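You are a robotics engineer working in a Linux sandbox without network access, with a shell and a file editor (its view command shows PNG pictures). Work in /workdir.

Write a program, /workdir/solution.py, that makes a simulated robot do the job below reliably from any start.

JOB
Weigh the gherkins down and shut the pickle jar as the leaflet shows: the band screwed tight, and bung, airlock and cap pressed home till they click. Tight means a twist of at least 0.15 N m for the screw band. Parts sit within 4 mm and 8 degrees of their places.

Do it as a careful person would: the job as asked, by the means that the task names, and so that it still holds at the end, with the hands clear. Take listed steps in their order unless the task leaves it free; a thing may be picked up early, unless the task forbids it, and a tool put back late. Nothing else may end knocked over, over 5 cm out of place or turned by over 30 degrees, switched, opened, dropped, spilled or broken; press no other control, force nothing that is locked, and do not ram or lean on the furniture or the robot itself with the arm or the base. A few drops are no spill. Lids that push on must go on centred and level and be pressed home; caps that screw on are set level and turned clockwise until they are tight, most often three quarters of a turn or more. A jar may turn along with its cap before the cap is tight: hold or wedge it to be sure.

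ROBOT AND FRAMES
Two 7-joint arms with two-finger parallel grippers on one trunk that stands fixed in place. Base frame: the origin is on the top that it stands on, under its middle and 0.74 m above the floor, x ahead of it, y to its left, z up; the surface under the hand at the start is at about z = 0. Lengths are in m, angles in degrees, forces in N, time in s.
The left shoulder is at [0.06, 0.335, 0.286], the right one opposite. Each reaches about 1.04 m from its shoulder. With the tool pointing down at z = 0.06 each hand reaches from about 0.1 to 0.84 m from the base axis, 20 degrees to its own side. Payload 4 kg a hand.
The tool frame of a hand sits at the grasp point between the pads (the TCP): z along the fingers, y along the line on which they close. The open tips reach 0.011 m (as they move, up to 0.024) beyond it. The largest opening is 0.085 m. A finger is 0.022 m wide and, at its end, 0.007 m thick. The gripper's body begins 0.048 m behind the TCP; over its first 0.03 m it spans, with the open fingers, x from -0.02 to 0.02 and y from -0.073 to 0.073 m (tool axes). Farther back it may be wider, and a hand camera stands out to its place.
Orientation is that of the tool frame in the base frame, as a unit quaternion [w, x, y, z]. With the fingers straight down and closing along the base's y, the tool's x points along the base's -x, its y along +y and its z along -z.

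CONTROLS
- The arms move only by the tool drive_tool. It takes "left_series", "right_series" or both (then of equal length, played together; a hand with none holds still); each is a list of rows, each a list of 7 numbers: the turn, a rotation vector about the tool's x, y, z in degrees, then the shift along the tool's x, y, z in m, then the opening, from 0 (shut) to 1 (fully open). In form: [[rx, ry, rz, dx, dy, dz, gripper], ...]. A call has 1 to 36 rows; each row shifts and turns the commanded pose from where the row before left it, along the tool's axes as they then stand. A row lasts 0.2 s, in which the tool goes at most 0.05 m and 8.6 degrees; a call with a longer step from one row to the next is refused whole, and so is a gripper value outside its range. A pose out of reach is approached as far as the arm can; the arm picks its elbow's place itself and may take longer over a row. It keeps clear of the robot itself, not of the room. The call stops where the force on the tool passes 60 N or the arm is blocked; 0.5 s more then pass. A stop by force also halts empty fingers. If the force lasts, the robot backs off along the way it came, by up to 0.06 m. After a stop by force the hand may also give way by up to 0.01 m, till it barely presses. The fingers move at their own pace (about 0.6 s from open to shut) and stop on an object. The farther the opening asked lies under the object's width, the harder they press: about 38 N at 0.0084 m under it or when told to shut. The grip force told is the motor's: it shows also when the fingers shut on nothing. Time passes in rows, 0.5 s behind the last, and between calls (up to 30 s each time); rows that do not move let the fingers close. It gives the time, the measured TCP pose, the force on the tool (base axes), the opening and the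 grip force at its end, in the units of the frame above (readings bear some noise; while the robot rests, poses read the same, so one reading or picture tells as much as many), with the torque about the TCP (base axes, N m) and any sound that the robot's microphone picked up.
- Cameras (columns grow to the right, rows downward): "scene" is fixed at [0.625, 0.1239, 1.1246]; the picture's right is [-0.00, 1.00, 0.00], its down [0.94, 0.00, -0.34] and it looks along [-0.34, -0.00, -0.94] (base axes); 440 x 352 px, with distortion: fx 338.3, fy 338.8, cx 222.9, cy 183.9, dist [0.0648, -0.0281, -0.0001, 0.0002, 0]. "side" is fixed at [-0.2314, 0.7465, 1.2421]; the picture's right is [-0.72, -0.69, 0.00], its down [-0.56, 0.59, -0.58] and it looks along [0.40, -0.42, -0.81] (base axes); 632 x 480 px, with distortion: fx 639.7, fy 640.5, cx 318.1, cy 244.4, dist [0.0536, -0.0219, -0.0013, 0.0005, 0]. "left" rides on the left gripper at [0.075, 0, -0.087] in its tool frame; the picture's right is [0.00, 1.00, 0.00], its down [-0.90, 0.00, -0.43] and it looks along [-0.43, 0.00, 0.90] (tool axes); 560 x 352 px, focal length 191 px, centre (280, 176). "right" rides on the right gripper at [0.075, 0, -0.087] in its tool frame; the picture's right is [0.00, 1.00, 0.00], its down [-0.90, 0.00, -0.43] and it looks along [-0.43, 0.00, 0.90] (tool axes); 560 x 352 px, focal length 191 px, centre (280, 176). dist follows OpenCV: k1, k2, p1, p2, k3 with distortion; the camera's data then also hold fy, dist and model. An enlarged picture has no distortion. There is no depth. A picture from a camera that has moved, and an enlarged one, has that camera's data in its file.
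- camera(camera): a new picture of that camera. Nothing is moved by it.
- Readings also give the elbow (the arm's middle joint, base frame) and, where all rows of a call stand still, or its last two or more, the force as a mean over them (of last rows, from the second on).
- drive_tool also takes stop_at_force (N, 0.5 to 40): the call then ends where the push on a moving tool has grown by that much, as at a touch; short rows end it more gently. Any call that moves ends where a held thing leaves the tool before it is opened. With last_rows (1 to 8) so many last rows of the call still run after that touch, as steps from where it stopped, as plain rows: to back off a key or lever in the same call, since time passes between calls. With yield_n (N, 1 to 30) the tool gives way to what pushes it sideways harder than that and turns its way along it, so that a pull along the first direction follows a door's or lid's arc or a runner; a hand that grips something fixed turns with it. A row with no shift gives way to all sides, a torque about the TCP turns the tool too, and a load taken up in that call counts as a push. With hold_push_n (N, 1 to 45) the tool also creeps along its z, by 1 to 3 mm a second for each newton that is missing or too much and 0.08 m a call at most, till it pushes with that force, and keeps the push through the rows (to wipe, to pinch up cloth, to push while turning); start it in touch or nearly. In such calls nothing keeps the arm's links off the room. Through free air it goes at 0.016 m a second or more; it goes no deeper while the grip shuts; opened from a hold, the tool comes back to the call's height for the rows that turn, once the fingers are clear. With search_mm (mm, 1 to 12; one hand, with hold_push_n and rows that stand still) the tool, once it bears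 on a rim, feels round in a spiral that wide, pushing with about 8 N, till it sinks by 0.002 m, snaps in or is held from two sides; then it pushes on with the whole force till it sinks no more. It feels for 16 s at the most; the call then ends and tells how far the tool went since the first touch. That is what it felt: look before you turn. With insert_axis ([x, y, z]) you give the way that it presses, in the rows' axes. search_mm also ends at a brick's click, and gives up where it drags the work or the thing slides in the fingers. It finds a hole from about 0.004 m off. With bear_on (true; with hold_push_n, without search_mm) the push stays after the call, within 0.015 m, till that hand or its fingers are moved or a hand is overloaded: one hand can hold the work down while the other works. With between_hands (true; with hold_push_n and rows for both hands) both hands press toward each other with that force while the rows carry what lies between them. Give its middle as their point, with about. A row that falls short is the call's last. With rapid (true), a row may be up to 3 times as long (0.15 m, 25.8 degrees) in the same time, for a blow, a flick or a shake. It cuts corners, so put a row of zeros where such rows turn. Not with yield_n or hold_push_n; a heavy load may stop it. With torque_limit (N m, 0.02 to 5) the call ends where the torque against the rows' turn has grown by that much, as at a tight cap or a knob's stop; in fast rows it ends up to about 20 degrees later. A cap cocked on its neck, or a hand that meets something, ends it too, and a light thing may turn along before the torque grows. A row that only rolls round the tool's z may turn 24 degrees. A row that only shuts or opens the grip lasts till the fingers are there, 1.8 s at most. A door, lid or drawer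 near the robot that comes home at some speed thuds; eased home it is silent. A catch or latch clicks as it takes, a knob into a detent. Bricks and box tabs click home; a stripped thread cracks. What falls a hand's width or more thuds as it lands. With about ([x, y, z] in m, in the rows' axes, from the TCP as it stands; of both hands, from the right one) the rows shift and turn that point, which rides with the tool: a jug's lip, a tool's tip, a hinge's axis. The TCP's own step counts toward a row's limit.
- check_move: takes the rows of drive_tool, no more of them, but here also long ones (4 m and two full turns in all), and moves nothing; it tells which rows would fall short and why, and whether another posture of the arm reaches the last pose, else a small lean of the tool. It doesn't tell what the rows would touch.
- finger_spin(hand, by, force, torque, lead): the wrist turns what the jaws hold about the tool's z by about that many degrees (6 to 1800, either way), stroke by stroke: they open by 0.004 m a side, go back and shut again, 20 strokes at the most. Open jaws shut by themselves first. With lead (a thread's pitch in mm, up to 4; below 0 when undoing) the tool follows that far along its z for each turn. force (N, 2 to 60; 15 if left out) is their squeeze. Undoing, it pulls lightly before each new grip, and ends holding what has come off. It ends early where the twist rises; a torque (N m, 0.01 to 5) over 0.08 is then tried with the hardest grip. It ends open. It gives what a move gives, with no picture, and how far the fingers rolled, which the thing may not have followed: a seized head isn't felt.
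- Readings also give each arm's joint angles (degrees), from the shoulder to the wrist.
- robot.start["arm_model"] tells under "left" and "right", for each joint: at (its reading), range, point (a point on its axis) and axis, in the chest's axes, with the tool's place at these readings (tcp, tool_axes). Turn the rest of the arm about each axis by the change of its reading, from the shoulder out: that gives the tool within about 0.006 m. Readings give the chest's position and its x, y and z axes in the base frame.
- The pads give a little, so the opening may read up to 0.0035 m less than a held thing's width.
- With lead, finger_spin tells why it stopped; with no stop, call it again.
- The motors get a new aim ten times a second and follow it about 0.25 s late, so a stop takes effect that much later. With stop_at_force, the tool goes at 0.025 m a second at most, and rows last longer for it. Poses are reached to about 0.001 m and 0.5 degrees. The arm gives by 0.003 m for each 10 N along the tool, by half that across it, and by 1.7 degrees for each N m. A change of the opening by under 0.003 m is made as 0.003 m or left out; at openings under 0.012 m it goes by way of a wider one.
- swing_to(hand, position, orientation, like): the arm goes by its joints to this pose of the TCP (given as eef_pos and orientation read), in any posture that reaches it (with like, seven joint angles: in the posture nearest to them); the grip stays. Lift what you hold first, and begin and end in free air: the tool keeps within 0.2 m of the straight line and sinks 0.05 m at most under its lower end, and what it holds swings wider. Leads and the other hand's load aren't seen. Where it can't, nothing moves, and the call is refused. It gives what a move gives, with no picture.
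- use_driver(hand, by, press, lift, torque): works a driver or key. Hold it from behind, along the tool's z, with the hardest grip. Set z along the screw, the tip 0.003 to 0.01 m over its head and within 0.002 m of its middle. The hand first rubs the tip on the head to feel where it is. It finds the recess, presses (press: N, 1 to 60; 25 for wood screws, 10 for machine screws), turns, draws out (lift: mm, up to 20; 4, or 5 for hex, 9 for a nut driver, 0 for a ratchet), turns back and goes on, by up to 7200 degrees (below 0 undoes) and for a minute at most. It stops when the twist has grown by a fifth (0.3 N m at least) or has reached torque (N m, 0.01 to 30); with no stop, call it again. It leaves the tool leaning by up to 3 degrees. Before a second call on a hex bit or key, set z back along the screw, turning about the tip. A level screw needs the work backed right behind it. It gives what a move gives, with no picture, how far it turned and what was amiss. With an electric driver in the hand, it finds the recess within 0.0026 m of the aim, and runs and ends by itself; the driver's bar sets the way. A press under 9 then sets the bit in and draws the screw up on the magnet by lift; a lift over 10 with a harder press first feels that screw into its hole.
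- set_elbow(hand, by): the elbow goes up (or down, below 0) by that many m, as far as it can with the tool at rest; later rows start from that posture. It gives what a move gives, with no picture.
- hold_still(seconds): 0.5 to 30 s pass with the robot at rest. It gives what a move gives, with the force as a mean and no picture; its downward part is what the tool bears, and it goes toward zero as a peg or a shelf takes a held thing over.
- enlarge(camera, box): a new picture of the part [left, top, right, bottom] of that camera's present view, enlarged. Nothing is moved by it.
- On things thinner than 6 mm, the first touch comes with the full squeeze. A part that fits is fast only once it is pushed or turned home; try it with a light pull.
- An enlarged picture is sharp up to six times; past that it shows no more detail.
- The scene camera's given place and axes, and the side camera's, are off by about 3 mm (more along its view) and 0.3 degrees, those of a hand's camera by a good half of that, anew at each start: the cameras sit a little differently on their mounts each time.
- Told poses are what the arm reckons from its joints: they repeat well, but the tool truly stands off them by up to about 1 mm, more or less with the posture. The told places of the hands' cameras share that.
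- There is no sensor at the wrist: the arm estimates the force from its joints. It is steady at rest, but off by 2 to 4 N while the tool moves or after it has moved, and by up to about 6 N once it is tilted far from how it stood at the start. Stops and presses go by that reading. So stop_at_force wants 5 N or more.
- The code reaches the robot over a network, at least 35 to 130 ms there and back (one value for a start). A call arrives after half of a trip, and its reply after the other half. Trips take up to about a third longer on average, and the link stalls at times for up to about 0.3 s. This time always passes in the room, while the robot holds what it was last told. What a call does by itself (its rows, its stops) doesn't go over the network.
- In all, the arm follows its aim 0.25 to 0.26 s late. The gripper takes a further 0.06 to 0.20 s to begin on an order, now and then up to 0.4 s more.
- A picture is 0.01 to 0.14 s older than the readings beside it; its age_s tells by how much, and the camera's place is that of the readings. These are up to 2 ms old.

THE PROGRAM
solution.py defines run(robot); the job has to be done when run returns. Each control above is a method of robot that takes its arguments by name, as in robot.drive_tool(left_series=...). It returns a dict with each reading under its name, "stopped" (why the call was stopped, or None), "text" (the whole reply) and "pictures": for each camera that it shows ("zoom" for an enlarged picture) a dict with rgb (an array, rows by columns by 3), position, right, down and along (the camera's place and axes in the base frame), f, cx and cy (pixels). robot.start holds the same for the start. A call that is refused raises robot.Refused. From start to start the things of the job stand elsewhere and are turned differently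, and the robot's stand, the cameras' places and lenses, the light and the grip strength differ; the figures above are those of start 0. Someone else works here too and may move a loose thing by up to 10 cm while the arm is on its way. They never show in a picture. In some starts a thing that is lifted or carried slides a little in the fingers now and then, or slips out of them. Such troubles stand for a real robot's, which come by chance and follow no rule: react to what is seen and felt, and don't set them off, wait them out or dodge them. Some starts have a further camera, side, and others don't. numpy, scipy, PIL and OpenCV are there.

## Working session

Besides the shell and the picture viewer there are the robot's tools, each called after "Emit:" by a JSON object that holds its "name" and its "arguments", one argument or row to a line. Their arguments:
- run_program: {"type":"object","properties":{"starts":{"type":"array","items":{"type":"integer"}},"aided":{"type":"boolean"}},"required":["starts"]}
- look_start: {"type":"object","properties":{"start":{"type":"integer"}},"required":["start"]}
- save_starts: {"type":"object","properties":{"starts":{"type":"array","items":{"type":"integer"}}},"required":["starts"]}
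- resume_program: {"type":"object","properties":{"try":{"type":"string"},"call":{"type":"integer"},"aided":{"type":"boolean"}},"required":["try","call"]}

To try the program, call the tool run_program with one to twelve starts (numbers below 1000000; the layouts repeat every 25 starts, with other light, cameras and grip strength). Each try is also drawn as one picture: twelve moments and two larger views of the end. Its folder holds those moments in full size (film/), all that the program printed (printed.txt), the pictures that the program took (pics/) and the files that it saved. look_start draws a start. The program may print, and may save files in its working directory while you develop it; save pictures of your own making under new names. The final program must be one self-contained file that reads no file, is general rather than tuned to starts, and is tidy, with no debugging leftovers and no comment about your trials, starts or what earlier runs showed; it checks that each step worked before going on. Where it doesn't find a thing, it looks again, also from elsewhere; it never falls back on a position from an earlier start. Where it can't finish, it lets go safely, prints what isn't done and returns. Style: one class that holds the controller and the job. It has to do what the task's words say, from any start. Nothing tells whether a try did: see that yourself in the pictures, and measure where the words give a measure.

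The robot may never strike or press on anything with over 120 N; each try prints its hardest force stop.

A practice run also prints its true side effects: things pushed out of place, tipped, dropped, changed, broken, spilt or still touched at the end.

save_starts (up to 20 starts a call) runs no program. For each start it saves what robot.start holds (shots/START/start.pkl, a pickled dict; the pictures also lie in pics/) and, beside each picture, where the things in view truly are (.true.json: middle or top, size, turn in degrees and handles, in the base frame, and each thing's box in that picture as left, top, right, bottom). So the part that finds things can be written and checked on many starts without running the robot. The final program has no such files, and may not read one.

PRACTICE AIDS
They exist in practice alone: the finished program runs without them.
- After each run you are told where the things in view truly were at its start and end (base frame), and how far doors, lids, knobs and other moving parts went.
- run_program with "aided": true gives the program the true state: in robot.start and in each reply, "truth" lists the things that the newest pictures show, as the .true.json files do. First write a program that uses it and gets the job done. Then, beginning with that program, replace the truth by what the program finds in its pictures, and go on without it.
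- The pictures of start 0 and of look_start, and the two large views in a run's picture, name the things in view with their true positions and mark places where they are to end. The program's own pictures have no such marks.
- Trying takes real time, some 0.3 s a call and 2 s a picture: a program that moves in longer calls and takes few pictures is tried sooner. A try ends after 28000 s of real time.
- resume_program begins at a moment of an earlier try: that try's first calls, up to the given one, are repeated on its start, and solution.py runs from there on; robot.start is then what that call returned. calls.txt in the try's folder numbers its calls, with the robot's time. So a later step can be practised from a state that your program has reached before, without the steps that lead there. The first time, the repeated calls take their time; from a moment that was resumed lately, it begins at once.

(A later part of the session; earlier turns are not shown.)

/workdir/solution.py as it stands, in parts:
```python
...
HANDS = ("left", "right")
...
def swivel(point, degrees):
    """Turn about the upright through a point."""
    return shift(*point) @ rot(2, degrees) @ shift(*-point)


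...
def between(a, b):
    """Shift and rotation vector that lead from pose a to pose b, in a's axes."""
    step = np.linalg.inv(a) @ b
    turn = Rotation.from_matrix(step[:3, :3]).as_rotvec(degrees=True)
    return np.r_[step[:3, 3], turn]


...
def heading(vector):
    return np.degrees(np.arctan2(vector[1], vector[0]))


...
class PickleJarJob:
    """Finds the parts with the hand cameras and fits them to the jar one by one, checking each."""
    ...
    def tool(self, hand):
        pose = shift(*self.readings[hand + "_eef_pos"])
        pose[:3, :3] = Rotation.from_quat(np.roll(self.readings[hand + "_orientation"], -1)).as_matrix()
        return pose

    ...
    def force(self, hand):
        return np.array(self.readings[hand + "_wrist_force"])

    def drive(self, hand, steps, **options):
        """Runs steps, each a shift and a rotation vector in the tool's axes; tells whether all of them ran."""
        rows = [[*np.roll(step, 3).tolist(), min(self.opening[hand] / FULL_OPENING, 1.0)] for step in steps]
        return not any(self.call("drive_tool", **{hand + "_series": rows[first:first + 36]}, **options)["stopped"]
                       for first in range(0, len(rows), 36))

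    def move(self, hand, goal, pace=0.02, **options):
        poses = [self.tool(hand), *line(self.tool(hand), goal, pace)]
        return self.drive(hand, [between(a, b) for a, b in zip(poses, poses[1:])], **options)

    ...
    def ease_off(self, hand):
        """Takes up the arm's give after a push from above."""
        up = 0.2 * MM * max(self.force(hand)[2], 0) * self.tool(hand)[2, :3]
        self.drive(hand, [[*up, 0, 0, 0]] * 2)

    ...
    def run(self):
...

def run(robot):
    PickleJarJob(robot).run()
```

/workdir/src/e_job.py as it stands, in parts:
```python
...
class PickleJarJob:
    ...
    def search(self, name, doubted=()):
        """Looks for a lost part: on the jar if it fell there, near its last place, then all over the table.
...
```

View /workdir/tmp/allA.png

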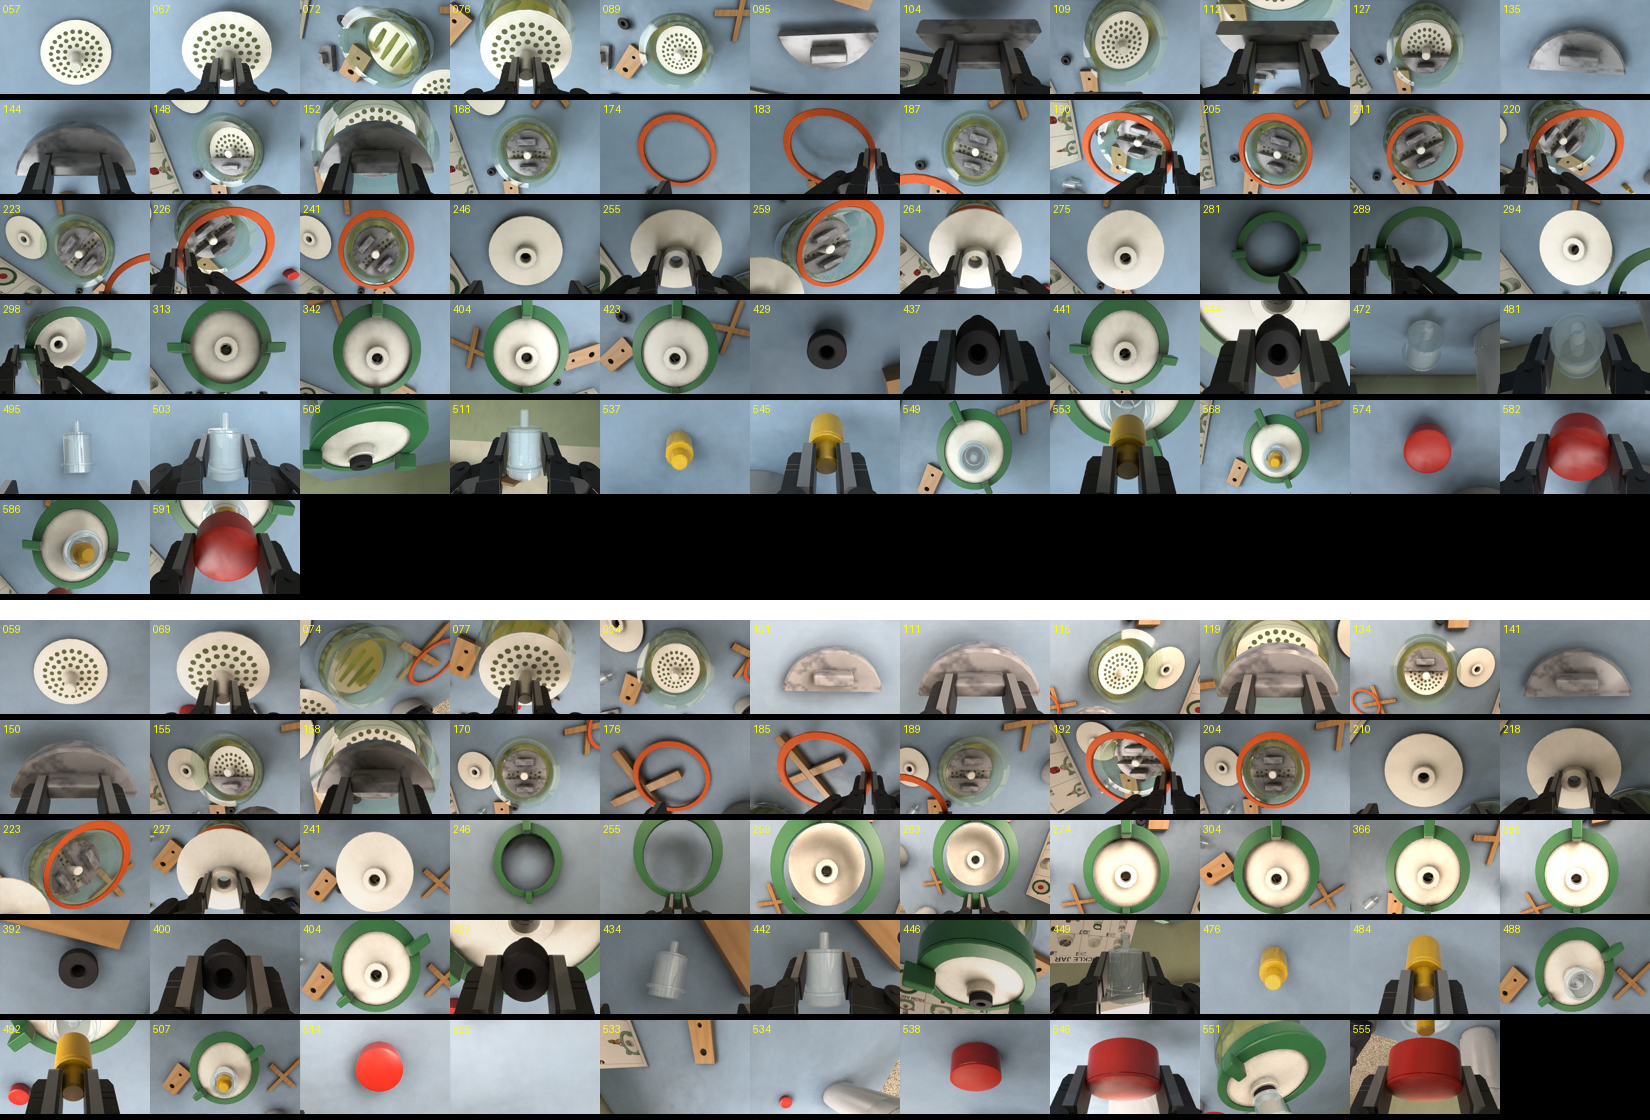

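View /workdir/tmp/allB.png

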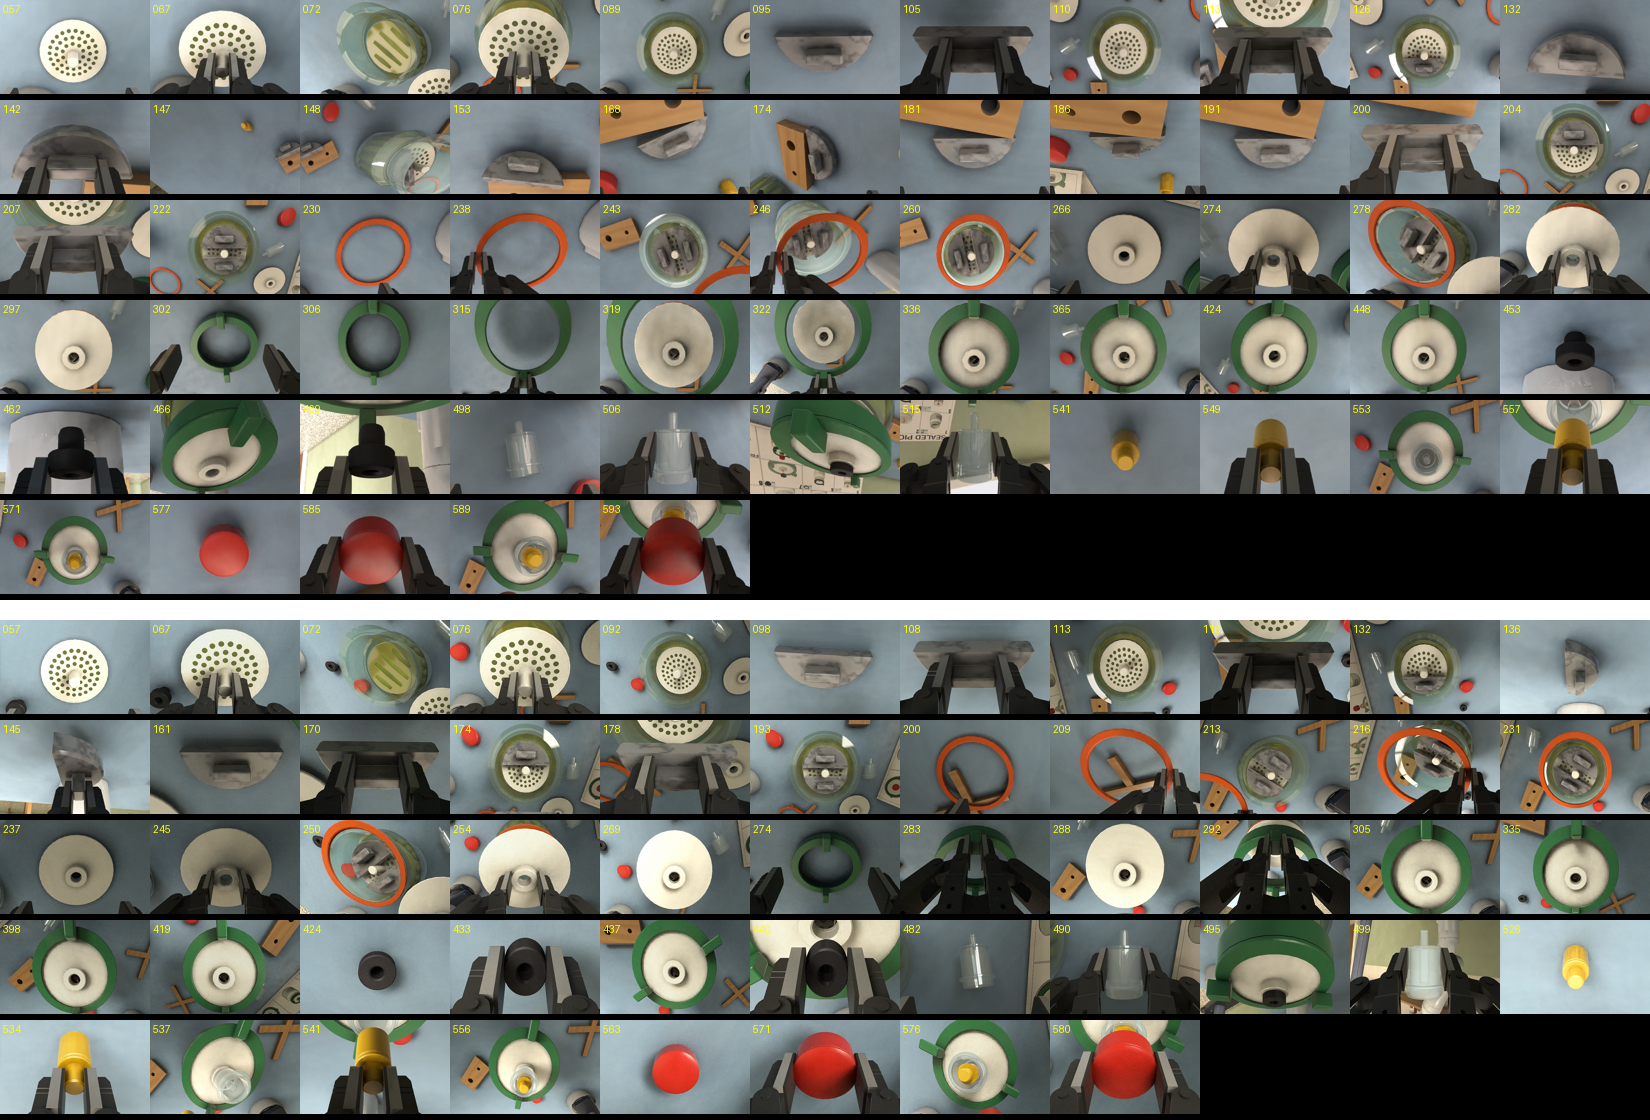

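View /workdir/tmp/allC.png

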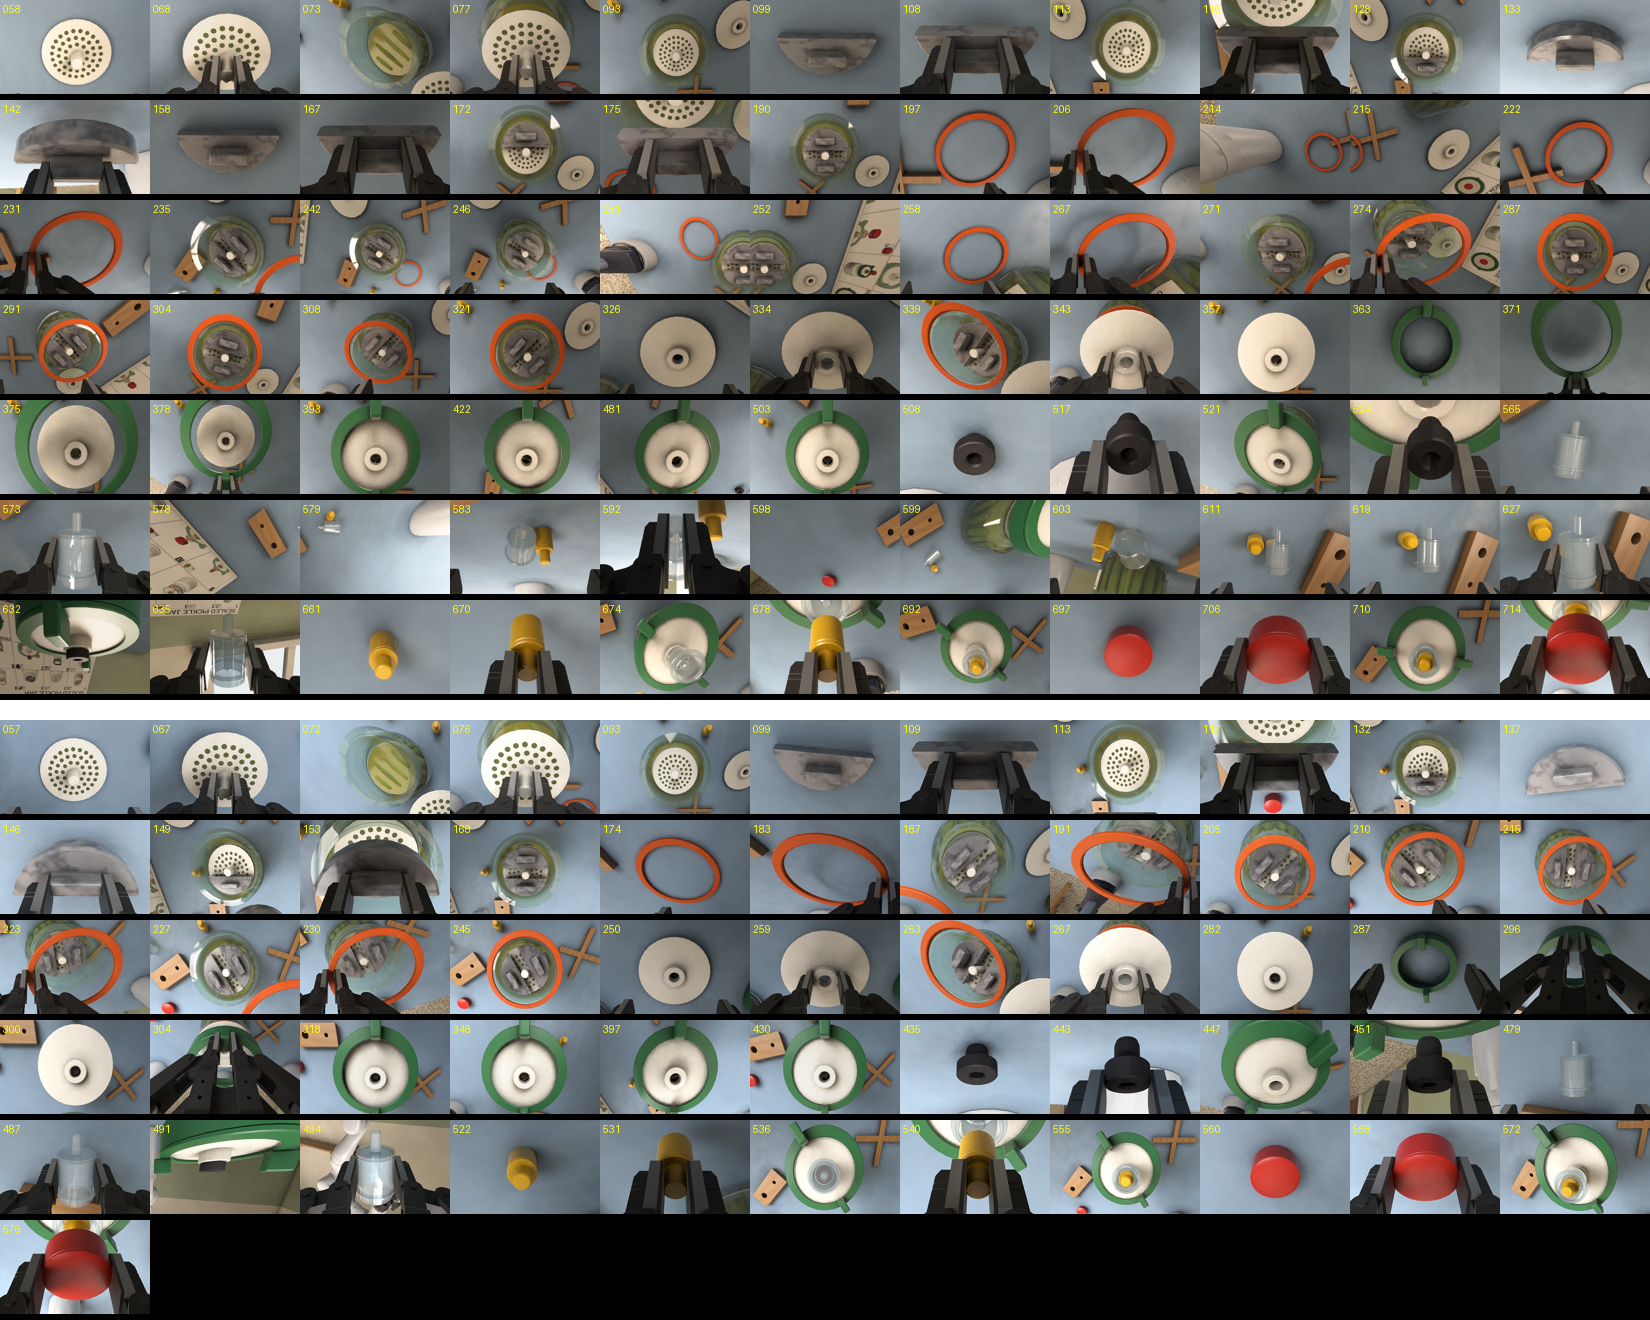

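```bash
cd /workdir && cp solution.py tmp/final_solution.py && md5sum solution.py runs/071_start109/solution.py && grep -n enlarge runs/071_start109/calls.txt | sed -n 52,62p; sed -n 374,404p runs/071_start109/calls.txt; sed -n 52,66p src/e_job.py; grep -n -A12 "^def between\|^def swivel\|^def shift" src/a_geom.py; sed -n 8,24p src/e_job.py; sed -n 41,51p src/e_job.py
```

```text
b4307ce74bb2ba9bda0cb9db6204de28  solution.py
b4307ce74bb2ba9bda0cb9db6204de28  runs/071_start109/solution.py
255:255 377.3 s enlarge
259:259 384.2 s enlarge
263:263 388.0 s enlarge
277:277 404.9 s enlarge
305:305 440.8 s enlarge
364:364 514.0 s enlarge
382:382 546.2 s enlarge
387:387 555.7 s enlarge
395:395 567.8 s enlarge
399:399 573.2 s enlarge
402:402 575.8 s enlarge
374 537.3 s drive_tool
375 538.3 s drive_tool
376 539.0 s drive_tool
377 540.4 s drive_tool
378 542.2 s drive_tool
379 543.6 s drive_tool
380 545.1 s swing_to
381 546.2 s hold_still
382 546.2 s enlarge
383 547.4 s drive_tool
384 552.6 s swing_to
385 554.6 s swing_to
386 555.6 s hold_still
387 555.7 s enlarge
388 557.4 s drive_tool
389 558.2 s swing_to
390 560.5 s drive_tool
391 564.1 s drive_tool
392 565.3 s drive_tool
393 566.6 s drive_tool
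394 567.7 s hold_still
395 567.8 s enlarge
396 570.4 s swing_to
397 572.1 s swing_to
398 573.1 s hold_still
399 573.2 s enlarge
400 574.6 s swing_to
401 575.7 s hold_still
402 575.8 s enlarge
403 577.1 s drive_tool
404 578.0 s drive_tool
    def drive(self, hand, steps, **options):
        """Runs steps, each a shift and a rotation vector in the tool's axes; tells whether all of them ran."""
        rows = [[*np.roll(step, 3).tolist(), min(self.opening[hand] / FULL_OPENING, 1.0)] for step in steps]
        return not any(self.call("drive_tool", **{hand + "_series": rows[first:first + 36]}, **options)["stopped"]
                       for first in range(0, len(rows), 36))

    def move(self, hand, goal, pace=0.02, **options):
        poses = [self.tool(hand), *line(self.tool(hand), goal, pace)]
        return self.drive(hand, [between(a, b) for a, b in zip(poses, poses[1:])], **options)

    def grip(self, hand, opening):
        self.opening[hand] = float(opening)
        if not self.drive(hand, [np.zeros(6)]):
            self.drive(hand, [np.zeros(6)])

37:def shift(x=0.0, y=0.0, z=0.0):
38-    pose = np.eye(4)
39-    pose[:3, 3] = x, y, z
40-    return pose
41-
42-
43:def swivel(point, degrees):
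44-    """Turn about the upright through a point."""
45-    return shift(*point) @ rot(2, degrees) @ shift(*-point)
46-
47-
48-def screw(step):
49-    """Pose from a shift and a rotation vector in degrees."""
50-    pose = shift(*step[:3])
51-    pose[:3, :3] = cv2.Rodrigues(np.radians(np.asarray(step[3:], float)))[0]
52-    return pose
53-
54-
55:def between(a, b):
56-    """Shift and rotation vector that lead from pose a to pose b, in a's axes."""
57-    step = np.linalg.inv(a) @ b
58-    turn = Rotation.from_matrix(step[:3, :3]).as_rotvec(degrees=True)
59-    return np.r_[step[:3, 3], turn]
60-
61-
62-def line(a, b, pace=0.04, turn=7.0):
63-    """Evenly spaced poses on the straight way from a to b, without a."""
64-    step = between(a, b)
65-    count = int(max(np.linalg.norm(step[:3]) / pace, np.linalg.norm(step[3:]) / turn)) + 1
66-    return [a @ screw(step * (i + 1) / count) for i in range(count)]
67-
    def __init__(self, robot):
        self.robot = robot
        self.readings = dict(robot.start)
        self.opening = dict.fromkeys(HANDS, FULL_OPENING)
        self.camera_error = dict.fromkeys(HANDS, np.eye(4))
        self.tint = dict.fromkeys(HANDS, 0.0)
        self.trail = {hand: deque(maxlen=10) for hand in HANDS}     # the postures that each arm came through
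        self.clicks = 0      # how many push fits were heard to click home and not to pop out again
        self.loose = {}      # poses of the things on the table
        self.built = {}      # poses of the jar and of the parts on it
        self.held = None     # the part being carried, with its pose in the tool frame
        self.dropped = set()
        self.done = []
        self.gherkins = 0.0

    # ------------------------------------------------------------ moving

    def tool(self, hand):
        pose = shift(*self.readings[hand + "_eef_pos"])
        pose[:3, :3] = Rotation.from_quat(np.roll(self.readings[hand + "_orientation"], -1)).as_matrix()
        return pose

    def joints(self, hand):
        return np.array(self.readings[hand + "_joint angles"]) * JOINT_SIGNS[hand]

    def force(self, hand):
        return np.array(self.readings[hand + "_wrist_force"])
```

```bash
cd /workdir && python - <<'E'
src=open('tmp/final_solution.py').read()
src=src[:src.index('def run(robot):')]+'''def run(robot):
    job = PickleJarJob(robot)
    centre = np.array([0.501, 0.039, 0.16])
    hand = min(HANDS, key=lambda h: np.linalg.norm(job.tool(h)[:2, 3] - centre[:2]))
    job.opening[hand] = 0.0

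    def show(tag):
        arm = job.tool(hand)[:3, 3] - centre
        twist = np.cross(arm, job.force(hand))[2] + job.readings[hand + "_wrist_torque"][2]
        truth = robot.camera(camera="scene").get("truth", [])
        print(tag, "twist %.3f" % twist, "hand at %.1f" % heading(arm), "force", job.force(hand).round(1),
              [t for t in truth if "band" in str(t.get("name"))], flush=True)

    show("end of tightening")
    job.ease_off(hand)
    job.move(hand, swivel(centre, 1.5) @ job.tool(hand))
    show("backed off")
    start = job.tool(hand)
    job.drive(hand, np.zeros((8, 6)), hold_push_n=30)
    show("bearing down")
    for i in range(7):
        step = between(start, swivel(centre, -1.0) @ start)
        job.drive(hand, [step, step], hold_push_n=30)
        show("on by %d" % (2 * i + 2))
'''
open('solution.py','w').write(src)
E
python -c "import solution"
```

```text
(no output)
```

Emit:
{"name": "resume_program", "arguments": {
  "try": "071_start109",
  "call": 375,
  "aided": true
}}

```text
start 109: the program ran to its end; ended at 550 s after 20 calls; force stops 0; side effects: pj band is still touched; picture: runs/072_start109/film.png
truly, at the start (base frame, m): pressing grid middle [0.296, -0.185, 0.018], turned -120.0 degrees; marble weight middle [0.144, 0.087, 0.016], turned -8.0 degrees; marble weight middle [0.289, 0.206, 0.016], turned 110.0 degrees; rubber seal middle [0.729, -0.158, 0.002], turned 126.0 degrees; jar lid middle [0.661, 0.166, 0.013], turned 2.0 degrees; airlock float middle [0.063, 0.107, 0.022], turned 85.0 degrees; screw band middle [0.841, 0.243, 0.023], turned -72.0 degrees; rubber bung middle [0.426, 0.195, 0.011], turned -65.0 degrees; airlock cup middle [0.16, 0.309, 0.018], turned -93.0 degrees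; airlock cap middle [0.081, -0.08, 0.012], turned -116.0 degrees; leaflet middle [0.494, 0.381, 0.133], turned 2.0 degrees; pickle jar middle [0.5, 0.04, 0.088], turned 0.0 degrees; airlock holder middle [0.33, 0.13, 0.01], turned 0.0 degrees
truly, at the end (base frame, m): pressing grid middle [0.505, 0.046, 0.144], turned -113.0 degrees; marble weight middle [0.531, 0.042, 0.146], turned -8.0 degrees; marble weight middle [0.478, 0.05, 0.146], turned 172.0 degrees; rubber seal middle [0.504, 0.045, 0.174], turned -168.0 degrees; jar lid middle [0.504, 0.045, 0.18], turned -21.0 degrees; airlock float middle [0.063, 0.107, 0.022], turned 85.0 degrees; screw band middle [0.505, 0.045, 0.181], turned -138.0 degrees; rubber bung middle [0.426, 0.195, 0.011], turned -65.0 degrees; airlock cup middle [0.16, 0.309, 0.018], turned -93.0 degrees; airlock cap middle [0.081, -0.08, 0.012], turned -116.0 degrees; pickle jar middle [0.505, 0.045, 0.088], turned -8.0 degrees; seal holder middle [0.67, -0.015, 0.006], turned 45.0 degrees; airlock holder middle [0.33, 0.13, 0.01], turned 0.0 degrees; leaflet middle [0.494, 0.381, 0.133], turned 2.0 degrees
end of tightening twist 0.527 hand at 53.0 force [-7.5  4.3 12. ] [{'name': 'screw band', 'centre': [0.501, 0.039, 0.181], 'size': [0.148, 0.132, 0.046], 'yaw': -127.0, 'tilt': 0, 'foot_top_z': [0.158, 0.204]}]
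backed off twist 0.212 hand at 54.2 force [-4.3  2.3  3.1] [{'name': 'screw band', 'centre': [0.501, 0.039, 0.182], 'size': [0.148, 0.132, 0.046], 'yaw': -126.0, 'tilt': 0, 'foot_top_z': [0.158, 0.205]}]
bearing down twist 0.473 hand at 53.8 force [-11.5   6.   30.1] [{'name': 'screw band', 'centre': [0.501, 0.039, 0.181], 'size': [0.148, 0.132, 0.046], 'yaw': -126.0, 'tilt': 0, 'foot_top_z': [0.158, 0.205]}]
on by 2 twist 0.647 hand at 52.6 force [-10.8   5.2  30.6] [{'name': 'screw band', 'centre': [0.501, 0.039, 0.181], 'size': [0.148, 0.132, 0.046], 'yaw': -128.0, 'tilt': 0, 'foot_top_z': [0.158, 0.205]}]
on by 4 twist 0.935 hand at 51.2 force [-12.7   4.   31.2] [{'name': 'screw band', 'centre': [0.501, 0.039, 0.181], 'size': [0.148, 0.132, 0.046], 'yaw': -129.0, 'tilt': 0, 'foot_top_z': [0.158, 0.205]}]
on by 6 twist 1.112 hand at 49.8 force [-12.4   7.8  31.7] [{'name': 'screw band', 'centre': [0.501, 0.041, 0.181], 'size': [0.148, 0.132, 0.046], 'yaw': -131.0, 'tilt': 0, 'foot_top_z': [0.158, 0.205]}]
on by 8 twist 1.142 hand at 48.4 force [-12.    8.1  28.4] [{'name': 'screw band', 'centre': [0.502, 0.042, 0.181], 'size': [0.148, 0.132, 0.046], 'yaw': -133.0, 'tilt': 0, 'foot_top_z': [0.158, 0.205]}]
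on by 10 twist 1.217 hand at 47.0 force [-11.6  10.   30.4] [{'name': 'screw band', 'centre': [0.502, 0.043, 0.181], 'size': [0.148, 0.132, 0.046], 'yaw': -134.0, 'tilt': 0, 'foot_top_z': [0.158, 0.205]}]
on by 12 twist 1.391 hand at 45.5 force [-11.8  13.   30.7] [{'name': 'screw band', 'centre': [0.503, 0.044, 0.181], 'size': [0.148, 0.132, 0.046], 'yaw': -136.0, 'tilt': 0, 'foot_top_z': [0.158, 0.205]}]
on by 14 twist 1.528 hand at 43.4 force [-9.7 12.8 28.1] [{'name': 'screw band', 'centre': [0.505, 0.045, 0.181], 'size': [0.148, 0.132, 0.046], 'yaw': -138.0, 'tilt': 0, 'foot_top_z': [0.158, 0.204]}]
```

```bash
cd /workdir && cp tmp/final_solution.py solution.py && md5sum solution.py && cat runs/072*/printed.txt | cut -c1-330
```

```text
b4307ce74bb2ba9bda0cb9db6204de28  solution.py
end of tightening twist 0.527 hand at 53.0 force [-7.5  4.3 12. ] [{'name': 'screw band', 'centre': [0.501, 0.039, 0.181], 'size': [0.148, 0.132, 0.046], 'yaw': -127.0, 'tilt': 0, 'foot_top_z': [0.158, 0.204]}]
backed off twist 0.212 hand at 54.2 force [-4.3  2.3  3.1] [{'name': 'screw band', 'centre': [0.501, 0.039, 0.182], 'size': [0.148, 0.132, 0.046], 'yaw': -126.0, 'tilt': 0, 'foot_top_z': [0.158, 0.205]}]
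bearing down twist 0.473 hand at 53.8 force [-11.5   6.   30.1] [{'name': 'screw band', 'centre': [0.501, 0.039, 0.181], 'size': [0.148, 0.132, 0.046], 'yaw': -126.0, 'tilt': 0, 'foot_top_z': [0.158, 0.205]}]
on by 2 twist 0.647 hand at 52.6 force [-10.8   5.2  30.6] [{'name': 'screw band', 'centre': [0.501, 0.039, 0.181], 'size': [0.148, 0.132, 0.046], 'yaw': -128.0, 'tilt': 0, 'foot_top_z': [0.158, 0.205]}]
on by 4 twist 0.935 hand at 51.2 force [-12.7   4.   31.2] [{'name': 'screw band', 'centre': [0.501, 0.039, 0.181], 'size': [0.148, 0.132, 0.046], 'yaw': -129.0, 'tilt': 0, 'foot_top_z': [0.158, 0.205]}]
on by 6 twist 1.112 hand at 49.8 force [-12.4   7.8  31.7] [{'name': 'screw band', 'centre': [0.501, 0.041, 0.181], 'size': [0.148, 0.132, 0.046], 'yaw': -131.0, 'tilt': 0, 'foot_top_z': [0.158, 0.205]}]
on by 8 twist 1.142 hand at 48.4 force [-12.    8.1  28.4] [{'name': 'screw band', 'centre': [0.502, 0.042, 0.181], 'size': [0.148, 0.132, 0.046], 'yaw': -133.0, 'tilt': 0, 'foot_top_z': [0.158, 0.205]}]
on by 10 twist 1.217 hand at 47.0 force [-11.6  10.   30.4] [{'name': 'screw band', 'centre': [0.502, 0.043, 0.181], 'size': [0.148, 0.132, 0.046], 'yaw': -134.0, 'tilt': 0, 'foot_top_z': [0.158, 0.205]}]
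on by 12 twist 1.391 hand at 45.5 force [-11.8  13.   30.7] [{'name': 'screw band', 'centre': [0.503, 0.044, 0.181], 'size': [0.148, 0.132, 0.046], 'yaw': -136.0, 'tilt': 0, 'foot_top_z': [0.158, 0.205]}]
on by 14 twist 1.528 hand at 43.4 force [-9.7 12.8 28.1] [{'name': 'screw band', 'centre': [0.505, 0.045, 0.181], 'size': [0.148, 0.132, 0.046], 'yaw': -138.0, 'tilt': 0, 'foot_top_z': [0.158, 0.204]}]
```

```bash
cd /workdir && cat dev/build.sh; ls dev; grep -n -i "twist\|rise" dev/*.py | head; f=runs/068_start91/log.txt; grep -n -i "twist\|stroke" $f | head; cat tmp/lg.sh
```

```text
#!/bin/bash
cd /workdir; cat src/[a-e]_*.py > solution.py; [ "$1" = dev ] && cat dev/wrap.py >> solution.py; python3 -c "
import ast;ast.parse(open('solution.py').read())"; wc -l solution.py
b_old.py
b_parts_old.py
ba.py
ba2.py
base.py
build.sh
exp.sh
meas.py
off.py
p1.py
p2.py
p3.py
p4.py
p5.py
proto.py
quiet.py
sv.py
t0.py
wrap.py
dev/p3.py:4:    def twist():
dev/p3.py:10:        print('   TR',[(n,t[n]['centre'],t[n]['yaw'],t[n]['tilt']) for n in('screw band','pickle jar') if n in t],round(twist(),2))
dev/p3.py:20:        if abs(twist())>2.5: break
dev/wrap.py:47:        if name in('fit_part','pick','lower','search','put_aside','press','tighten','twist','recover'): L('{',name,*map(F,a))
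dev/wrap.py:54:for n in('nudge','make_room','fit_part','pick','lower','put_aside','press','tighten','twist','close_on','calibrate','plan','sits','recover'): hook(n)
418: 261   { twist right 120 True .
436: 278   = twist right -> (119.8,False) 
450: 289   { twist right 220 False .
497: 335   = twist right -> (220.8,False) 
511: 346   { twist right 180 False .
523: 357   = twist right -> (32.75,True) 
#!/bin/bash
# lg.sh run from to [all]
if [ -n "$4" ]; then awk -v a=$2 -v b=$3 '$1>=a && $1<=b' /workdir/runs/$1/log.txt | cut -c1-190
else awk -v a=$2 -v b=$3 '$1>=a && $1<=b' /workdir/runs/$1/log.txt | grep -v "   \. \|   c \|   f v" | cut -c1-190; fi
```

```bash
cd /workdir && sed -n 511,524p runs/068_start91/log.txt | cut -c1-200; sed -n 1,30p dev/wrap.py | cut -c1-220
```

```text
 346   { twist right 180 False .
 347       . drive r (321.7,-44.6,213.1 y63 t179.7) F [-7.2 -5.  31.2] w12.0/33  Mz-0.30
 348       . drive r (325.8,-47.2,213.1 y58 t179.4) F [-7.1 -3.6 28.9] w12.0/34  Mz-0.31
 349       . drive r (330.6,-50.0,212.9 y53 t179.6) F [-6.9 -4.4 29.1] w12.0/34  Mz-0.20
 350       . drive r (335.0,-53.6,212.8 y48 t179.4) F [-7.  -3.8 28.5] w12.0/33  Mz-0.26
 351       . drive r (339.2,-56.6,212.4 y43 t179.4) F [-7.  -4.2 30.1] w12.0/34  Mz-0.24
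 352       . drive r (342.0,-60.5,212.4 y39 t179.2) F [-8.  -3.7 28.2] w12.0/34  Mz0.05
 353       . drive r (344.5,-61.6,212.2 y34 t179.1) F [-9.5  2.1 29.3] w12.0/34  Mz-0.10
 354       . drive r (345.7,-61.9,212.0 y31 t178.7) F [-9.9  5.6 30.5] w12.0/34  Mz-0.19
 355       . drive r (346.8,-62.3,212.0 y30 t178.6) F [-8.9  7.5 30.4] w12.0/34  Mz-0.20
 356       . drive r (347.7,-63.6,212.3 y29 t178.7) F [-3.8 11.4  6.4] w12.0/33  Mz-0.42
 357       . drive r (346.6,-62.7,212.0 y30 t178.9) F [-5.7  8.4  7. ] w12.4/34  Mz-0.55
 357   = twist right -> (32.75,True) 
 358      . drive r (346.4,-62.6,211.8 y30 t178.8) F [-0.8  0.3  0.1] w24.0/0  Mz-0.01


# ======== DEV ONLY
import sys, json, time, traceback, pickle
from PIL import Image
_out=sys.stdout; _log=open('log.txt','w',buffering=1)
np.set_printoptions(precision=1,suppress=True,linewidth=200)
J=PickleJarJob; D=SimpleNamespace(n=0,pic=0,truth={},job=None,depth=0,t0=time.process_time(),start={})
NAMES={'pressing grid':'grid','rubber seal':'seal','jar lid':'lid','screw band':'band','rubber bung':'bung','airlock cup':'cup','airlock float':'float','airlock cap':'cap','seal holder':'cross','airlock holder':'rack','p
def L(*a): print(f"{D.n:4d}",' '*D.depth,*a,file=_log)
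def P(p): return 'None' if p is None else f"({p[0,3]*1e3:.1f},{p[1,3]*1e3:.1f},{p[2,3]*1e3:.1f} y{heading(p[:,0]):.0f} t{lean(p):.1f})"
def TR(k): return ' '.join(f"T({t['centre'][0]*1e3:.0f},{t['centre'][1]*1e3:.0f},{t['centre'][2]*1e3:.0f} f{t['foot_top_z'][0]*1e3:.0f} y{t['yaw']:.0f} t{t['tilt']})" for t in D.truth.get(k,[]))
def F(x):
    if isinstance(x,np.ndarray) and x.shape==(4,4): return P(x)
    if isinstance(x,(float,np.floating)): return f"{x:.4g}"
    if isinstance(x,tuple): return '('+','.join(map(F,x))+')'
    if isinstance(x,(str,int,bool,np.bool_,np.integer,type(None))): return str(x)
    return '.'
_call=J.call
def call(s,control,**a):
    D.job=s
    try: r=_call(s,control,**a)
    except s.robot.Refused as e: D.n+=1; L('REFUSED',control,str(e)[:200]); raise
    except InterruptedError as e: D.n+=1; L('SLIP',control,str(e),[P(s.tool(h)) for h in HANDS]); raise
    D.n+=1
    if r.get('truth') and control in('enlarge','camera'):
        D.truth={}
        for t in r['truth']: D.truth.setdefault(NAMES[t['name']],[]).append(t)
    ex=[l[:150] for l in r['text'].split('\n') if not l.startswith(('left','right','chest','t:','taken','stopped in row')) and 'of its own' not in l and control!='enlarge']
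    if r['stopped'] and 'as much as was asked' not in r['stopped']: ex.append(r['stopped'][:200])
```

```bash
cd /workdir && python - <<'E'
import re,glob,numpy as np
pat=re.compile(r"drive \w \(([-\d.]+),([-\d.]+),[-\d.]+ .*F \[\s*([-\d.]+)\s+([-\d.]+)\s+([-\d.]+)\s*\].*Mz([-\d.]+)")
for f in sorted(glob.glob('runs/068_start*/log.txt')):
    L=open(f).read().split('\n')
    segs=[];cur=None
    for l in L:
        if '{ twist' in l: cur=[]
        elif '= twist' in l: segs.append(cur);cur=None
        elif cur is not None:
            m=pat.search(l)
            if m: cur.append([float(x) for x in m.groups()])
    a=np.array(segs[-2] if len(segs[-2])>20 else segs[-3])[:-2]
    A=np.c_[2*a[:,:2],np.ones(len(a))]; c=np.linalg.lstsq(A,(a[:,:2]**2).sum(1),rcond=None)[0][:2]
    def tq(s):
        s=np.array(s); r=(s[:,:2]-c)/1e3
        return r[:,0]*s[:,3]-r[:,1]*s[:,2]+s[:,5]
    last=tq(segs[-1]); run=np.r_[tq(a),last[:-5]]
    print(f.split('/')[1],'free %.2f+-%.2f'%(np.median(run[-25:]),run[-25:].std()),'last',last[-8:-2].round(2),'eased',last[-2:].round(2),'Fz',np.array(segs[-1])[-5:-2,4])
E
```

```text
068_start100 free 0.30+-0.10 last [0.12 0.23 0.49 0.61 0.6  0.87] eased [0.83 0.37] Fz [28.8 29.9 29.6]
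068_start101 free 0.05+-0.09 last [0.05 0.08 0.04 0.35 0.9  1.21] eased [ 0.73 -0.06] Fz [31.4 31.  31.6]
068_start102 free -0.09+-0.08 last [-0.12 -0.   -0.13  0.24  0.87  1.11] eased [0.91 0.57] Fz [29.8 27.1 29.1]
068_start104 free 0.12+-0.08 last [0.08 0.12 0.24 0.37 0.46 0.47] eased [0.6  0.14] Fz [28.4 31.5 29.2]
068_start105 free 0.04+-0.05 last [0.   0.08 0.15 0.36 0.61 0.73] eased [0.27 0.04] Fz [29.5 30.3 29.1]
068_start107 free 0.15+-0.11 last [ 0.02 -0.01  0.32  0.32  0.7   0.83] eased [0.73 0.28] Fz [28.6 28.3 29.3]
068_start111 free 0.05+-0.11 last [-0.07 -0.07  0.04  0.27  0.96  1.01] eased [0.59 0.22] Fz [28.7 27.2 28.6]
068_start80 free 0.12+-0.09 last [0.13 0.03 0.35 0.5  0.52 0.6 ] eased [0.22 0.01] Fz [33.1 25.2 28. ]
068_start91 free -0.01+-0.08 last [-0.1  -0.14  0.18  0.38  0.49  0.55] eased [0.36 0.12] Fz [29.3 30.5 30.4]
068_start92 free 0.09+-0.10 last [ 0.11 -0.13  0.05 -0.02  0.8   1.15] eased [ 0.5  -0.44] Fz [27.2 30.9 30.6]
068_start93 free 0.08+-0.07 last [0.09 0.03 0.08 0.38 1.17 1.33] eased [ 0.57 -0.13] Fz [29.5 29.8 30.2]
068_start94 free -0.00+-0.10 last [-0.04 -0.18  0.19  0.27  0.48  0.46] eased [0.45 0.01] Fz [29.1 29.  30. ]
```

```bash
cd /workdir && sed -n 520,530p runs/068_start91/log.txt | cut -c1-110; echo; sed -n 353,362p runs/068_start91/calls.txt; echo; sed -n 372,381p runs/071_start109/calls.txt; echo; md5sum solution.py runs/070_start20/solution.py runs/071_start122/solution.py; grep -c "DEV ONLY\|truth" solution.py; tail -5 solution.py
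```

```text
 355       . drive r (346.8,-62.3,212.0 y30 t178.6) F [-8.9  7.5 30.4] w12.0/34  Mz-0.20
 356       . drive r (347.7,-63.6,212.3 y29 t178.7) F [-3.8 11.4  6.4] w12.0/33  Mz-0.42
 357       . drive r (346.6,-62.7,212.0 y30 t178.9) F [-5.7  8.4  7. ] w12.4/34  Mz-0.55
 357   = twist right -> (32.75,True) 
 358      . drive r (346.4,-62.6,211.8 y30 t178.8) F [-0.8  0.3  0.1] w24.0/0  Mz-0.01
 359      . drive r (348.2,-68.1,258.5 y30 t179.4) F [-1.   1.5  0.1] w24.0/0  Mz-0.24
 360       . drive r (348.2,-68.0,258.2 y31 t179.4) F [-1.1  1.5  0.1] w84.8/0  Mz-0.20
 361       . swing r (250.6,-118.9,242.0 y31 t179.3) F [-0.4  0.7  0.4] w84.8/0  [ 48   1   0 118   0  60  17]
 363       f v363 [2.0, 2.0, 2.0, 2.0, 2.0, 3.0] su 0.94 [-1.6 -0.7  0.4  0.1  0.  -1.3]
 363   = inspect right band -> (292.0,-93.7,158.7 y29 t0.1) 
 363  = tighten -> None 

353 513.7 s drive_tool
354 514.7 s drive_tool
355 515.6 s drive_tool
356 516.6 s drive_tool
357 517.4 s drive_tool
358 518.9 s drive_tool
359 520.7 s drive_tool
360 522.0 s drive_tool
361 523.6 s swing_to
362 524.7 s hold_still

372 535.4 s drive_tool
373 536.3 s drive_tool
374 537.3 s drive_tool
375 538.3 s drive_tool
376 539.0 s drive_tool
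377 540.4 s drive_tool
378 542.2 s drive_tool
379 543.6 s drive_tool
380 545.1 s swing_to
381 546.2 s hold_still

b4307ce74bb2ba9bda0cb9db6204de28  solution.py
b4307ce74bb2ba9bda0cb9db6204de28  runs/070_start20/solution.py
b4307ce74bb2ba9bda0cb9db6204de28  runs/071_start122/solution.py
0
        print("Not done: " + ", ".join(left) if left else "The gherkins are weighed down and the jar is shut.")


def run(robot):
    PickleJarJob(robot).run()
```

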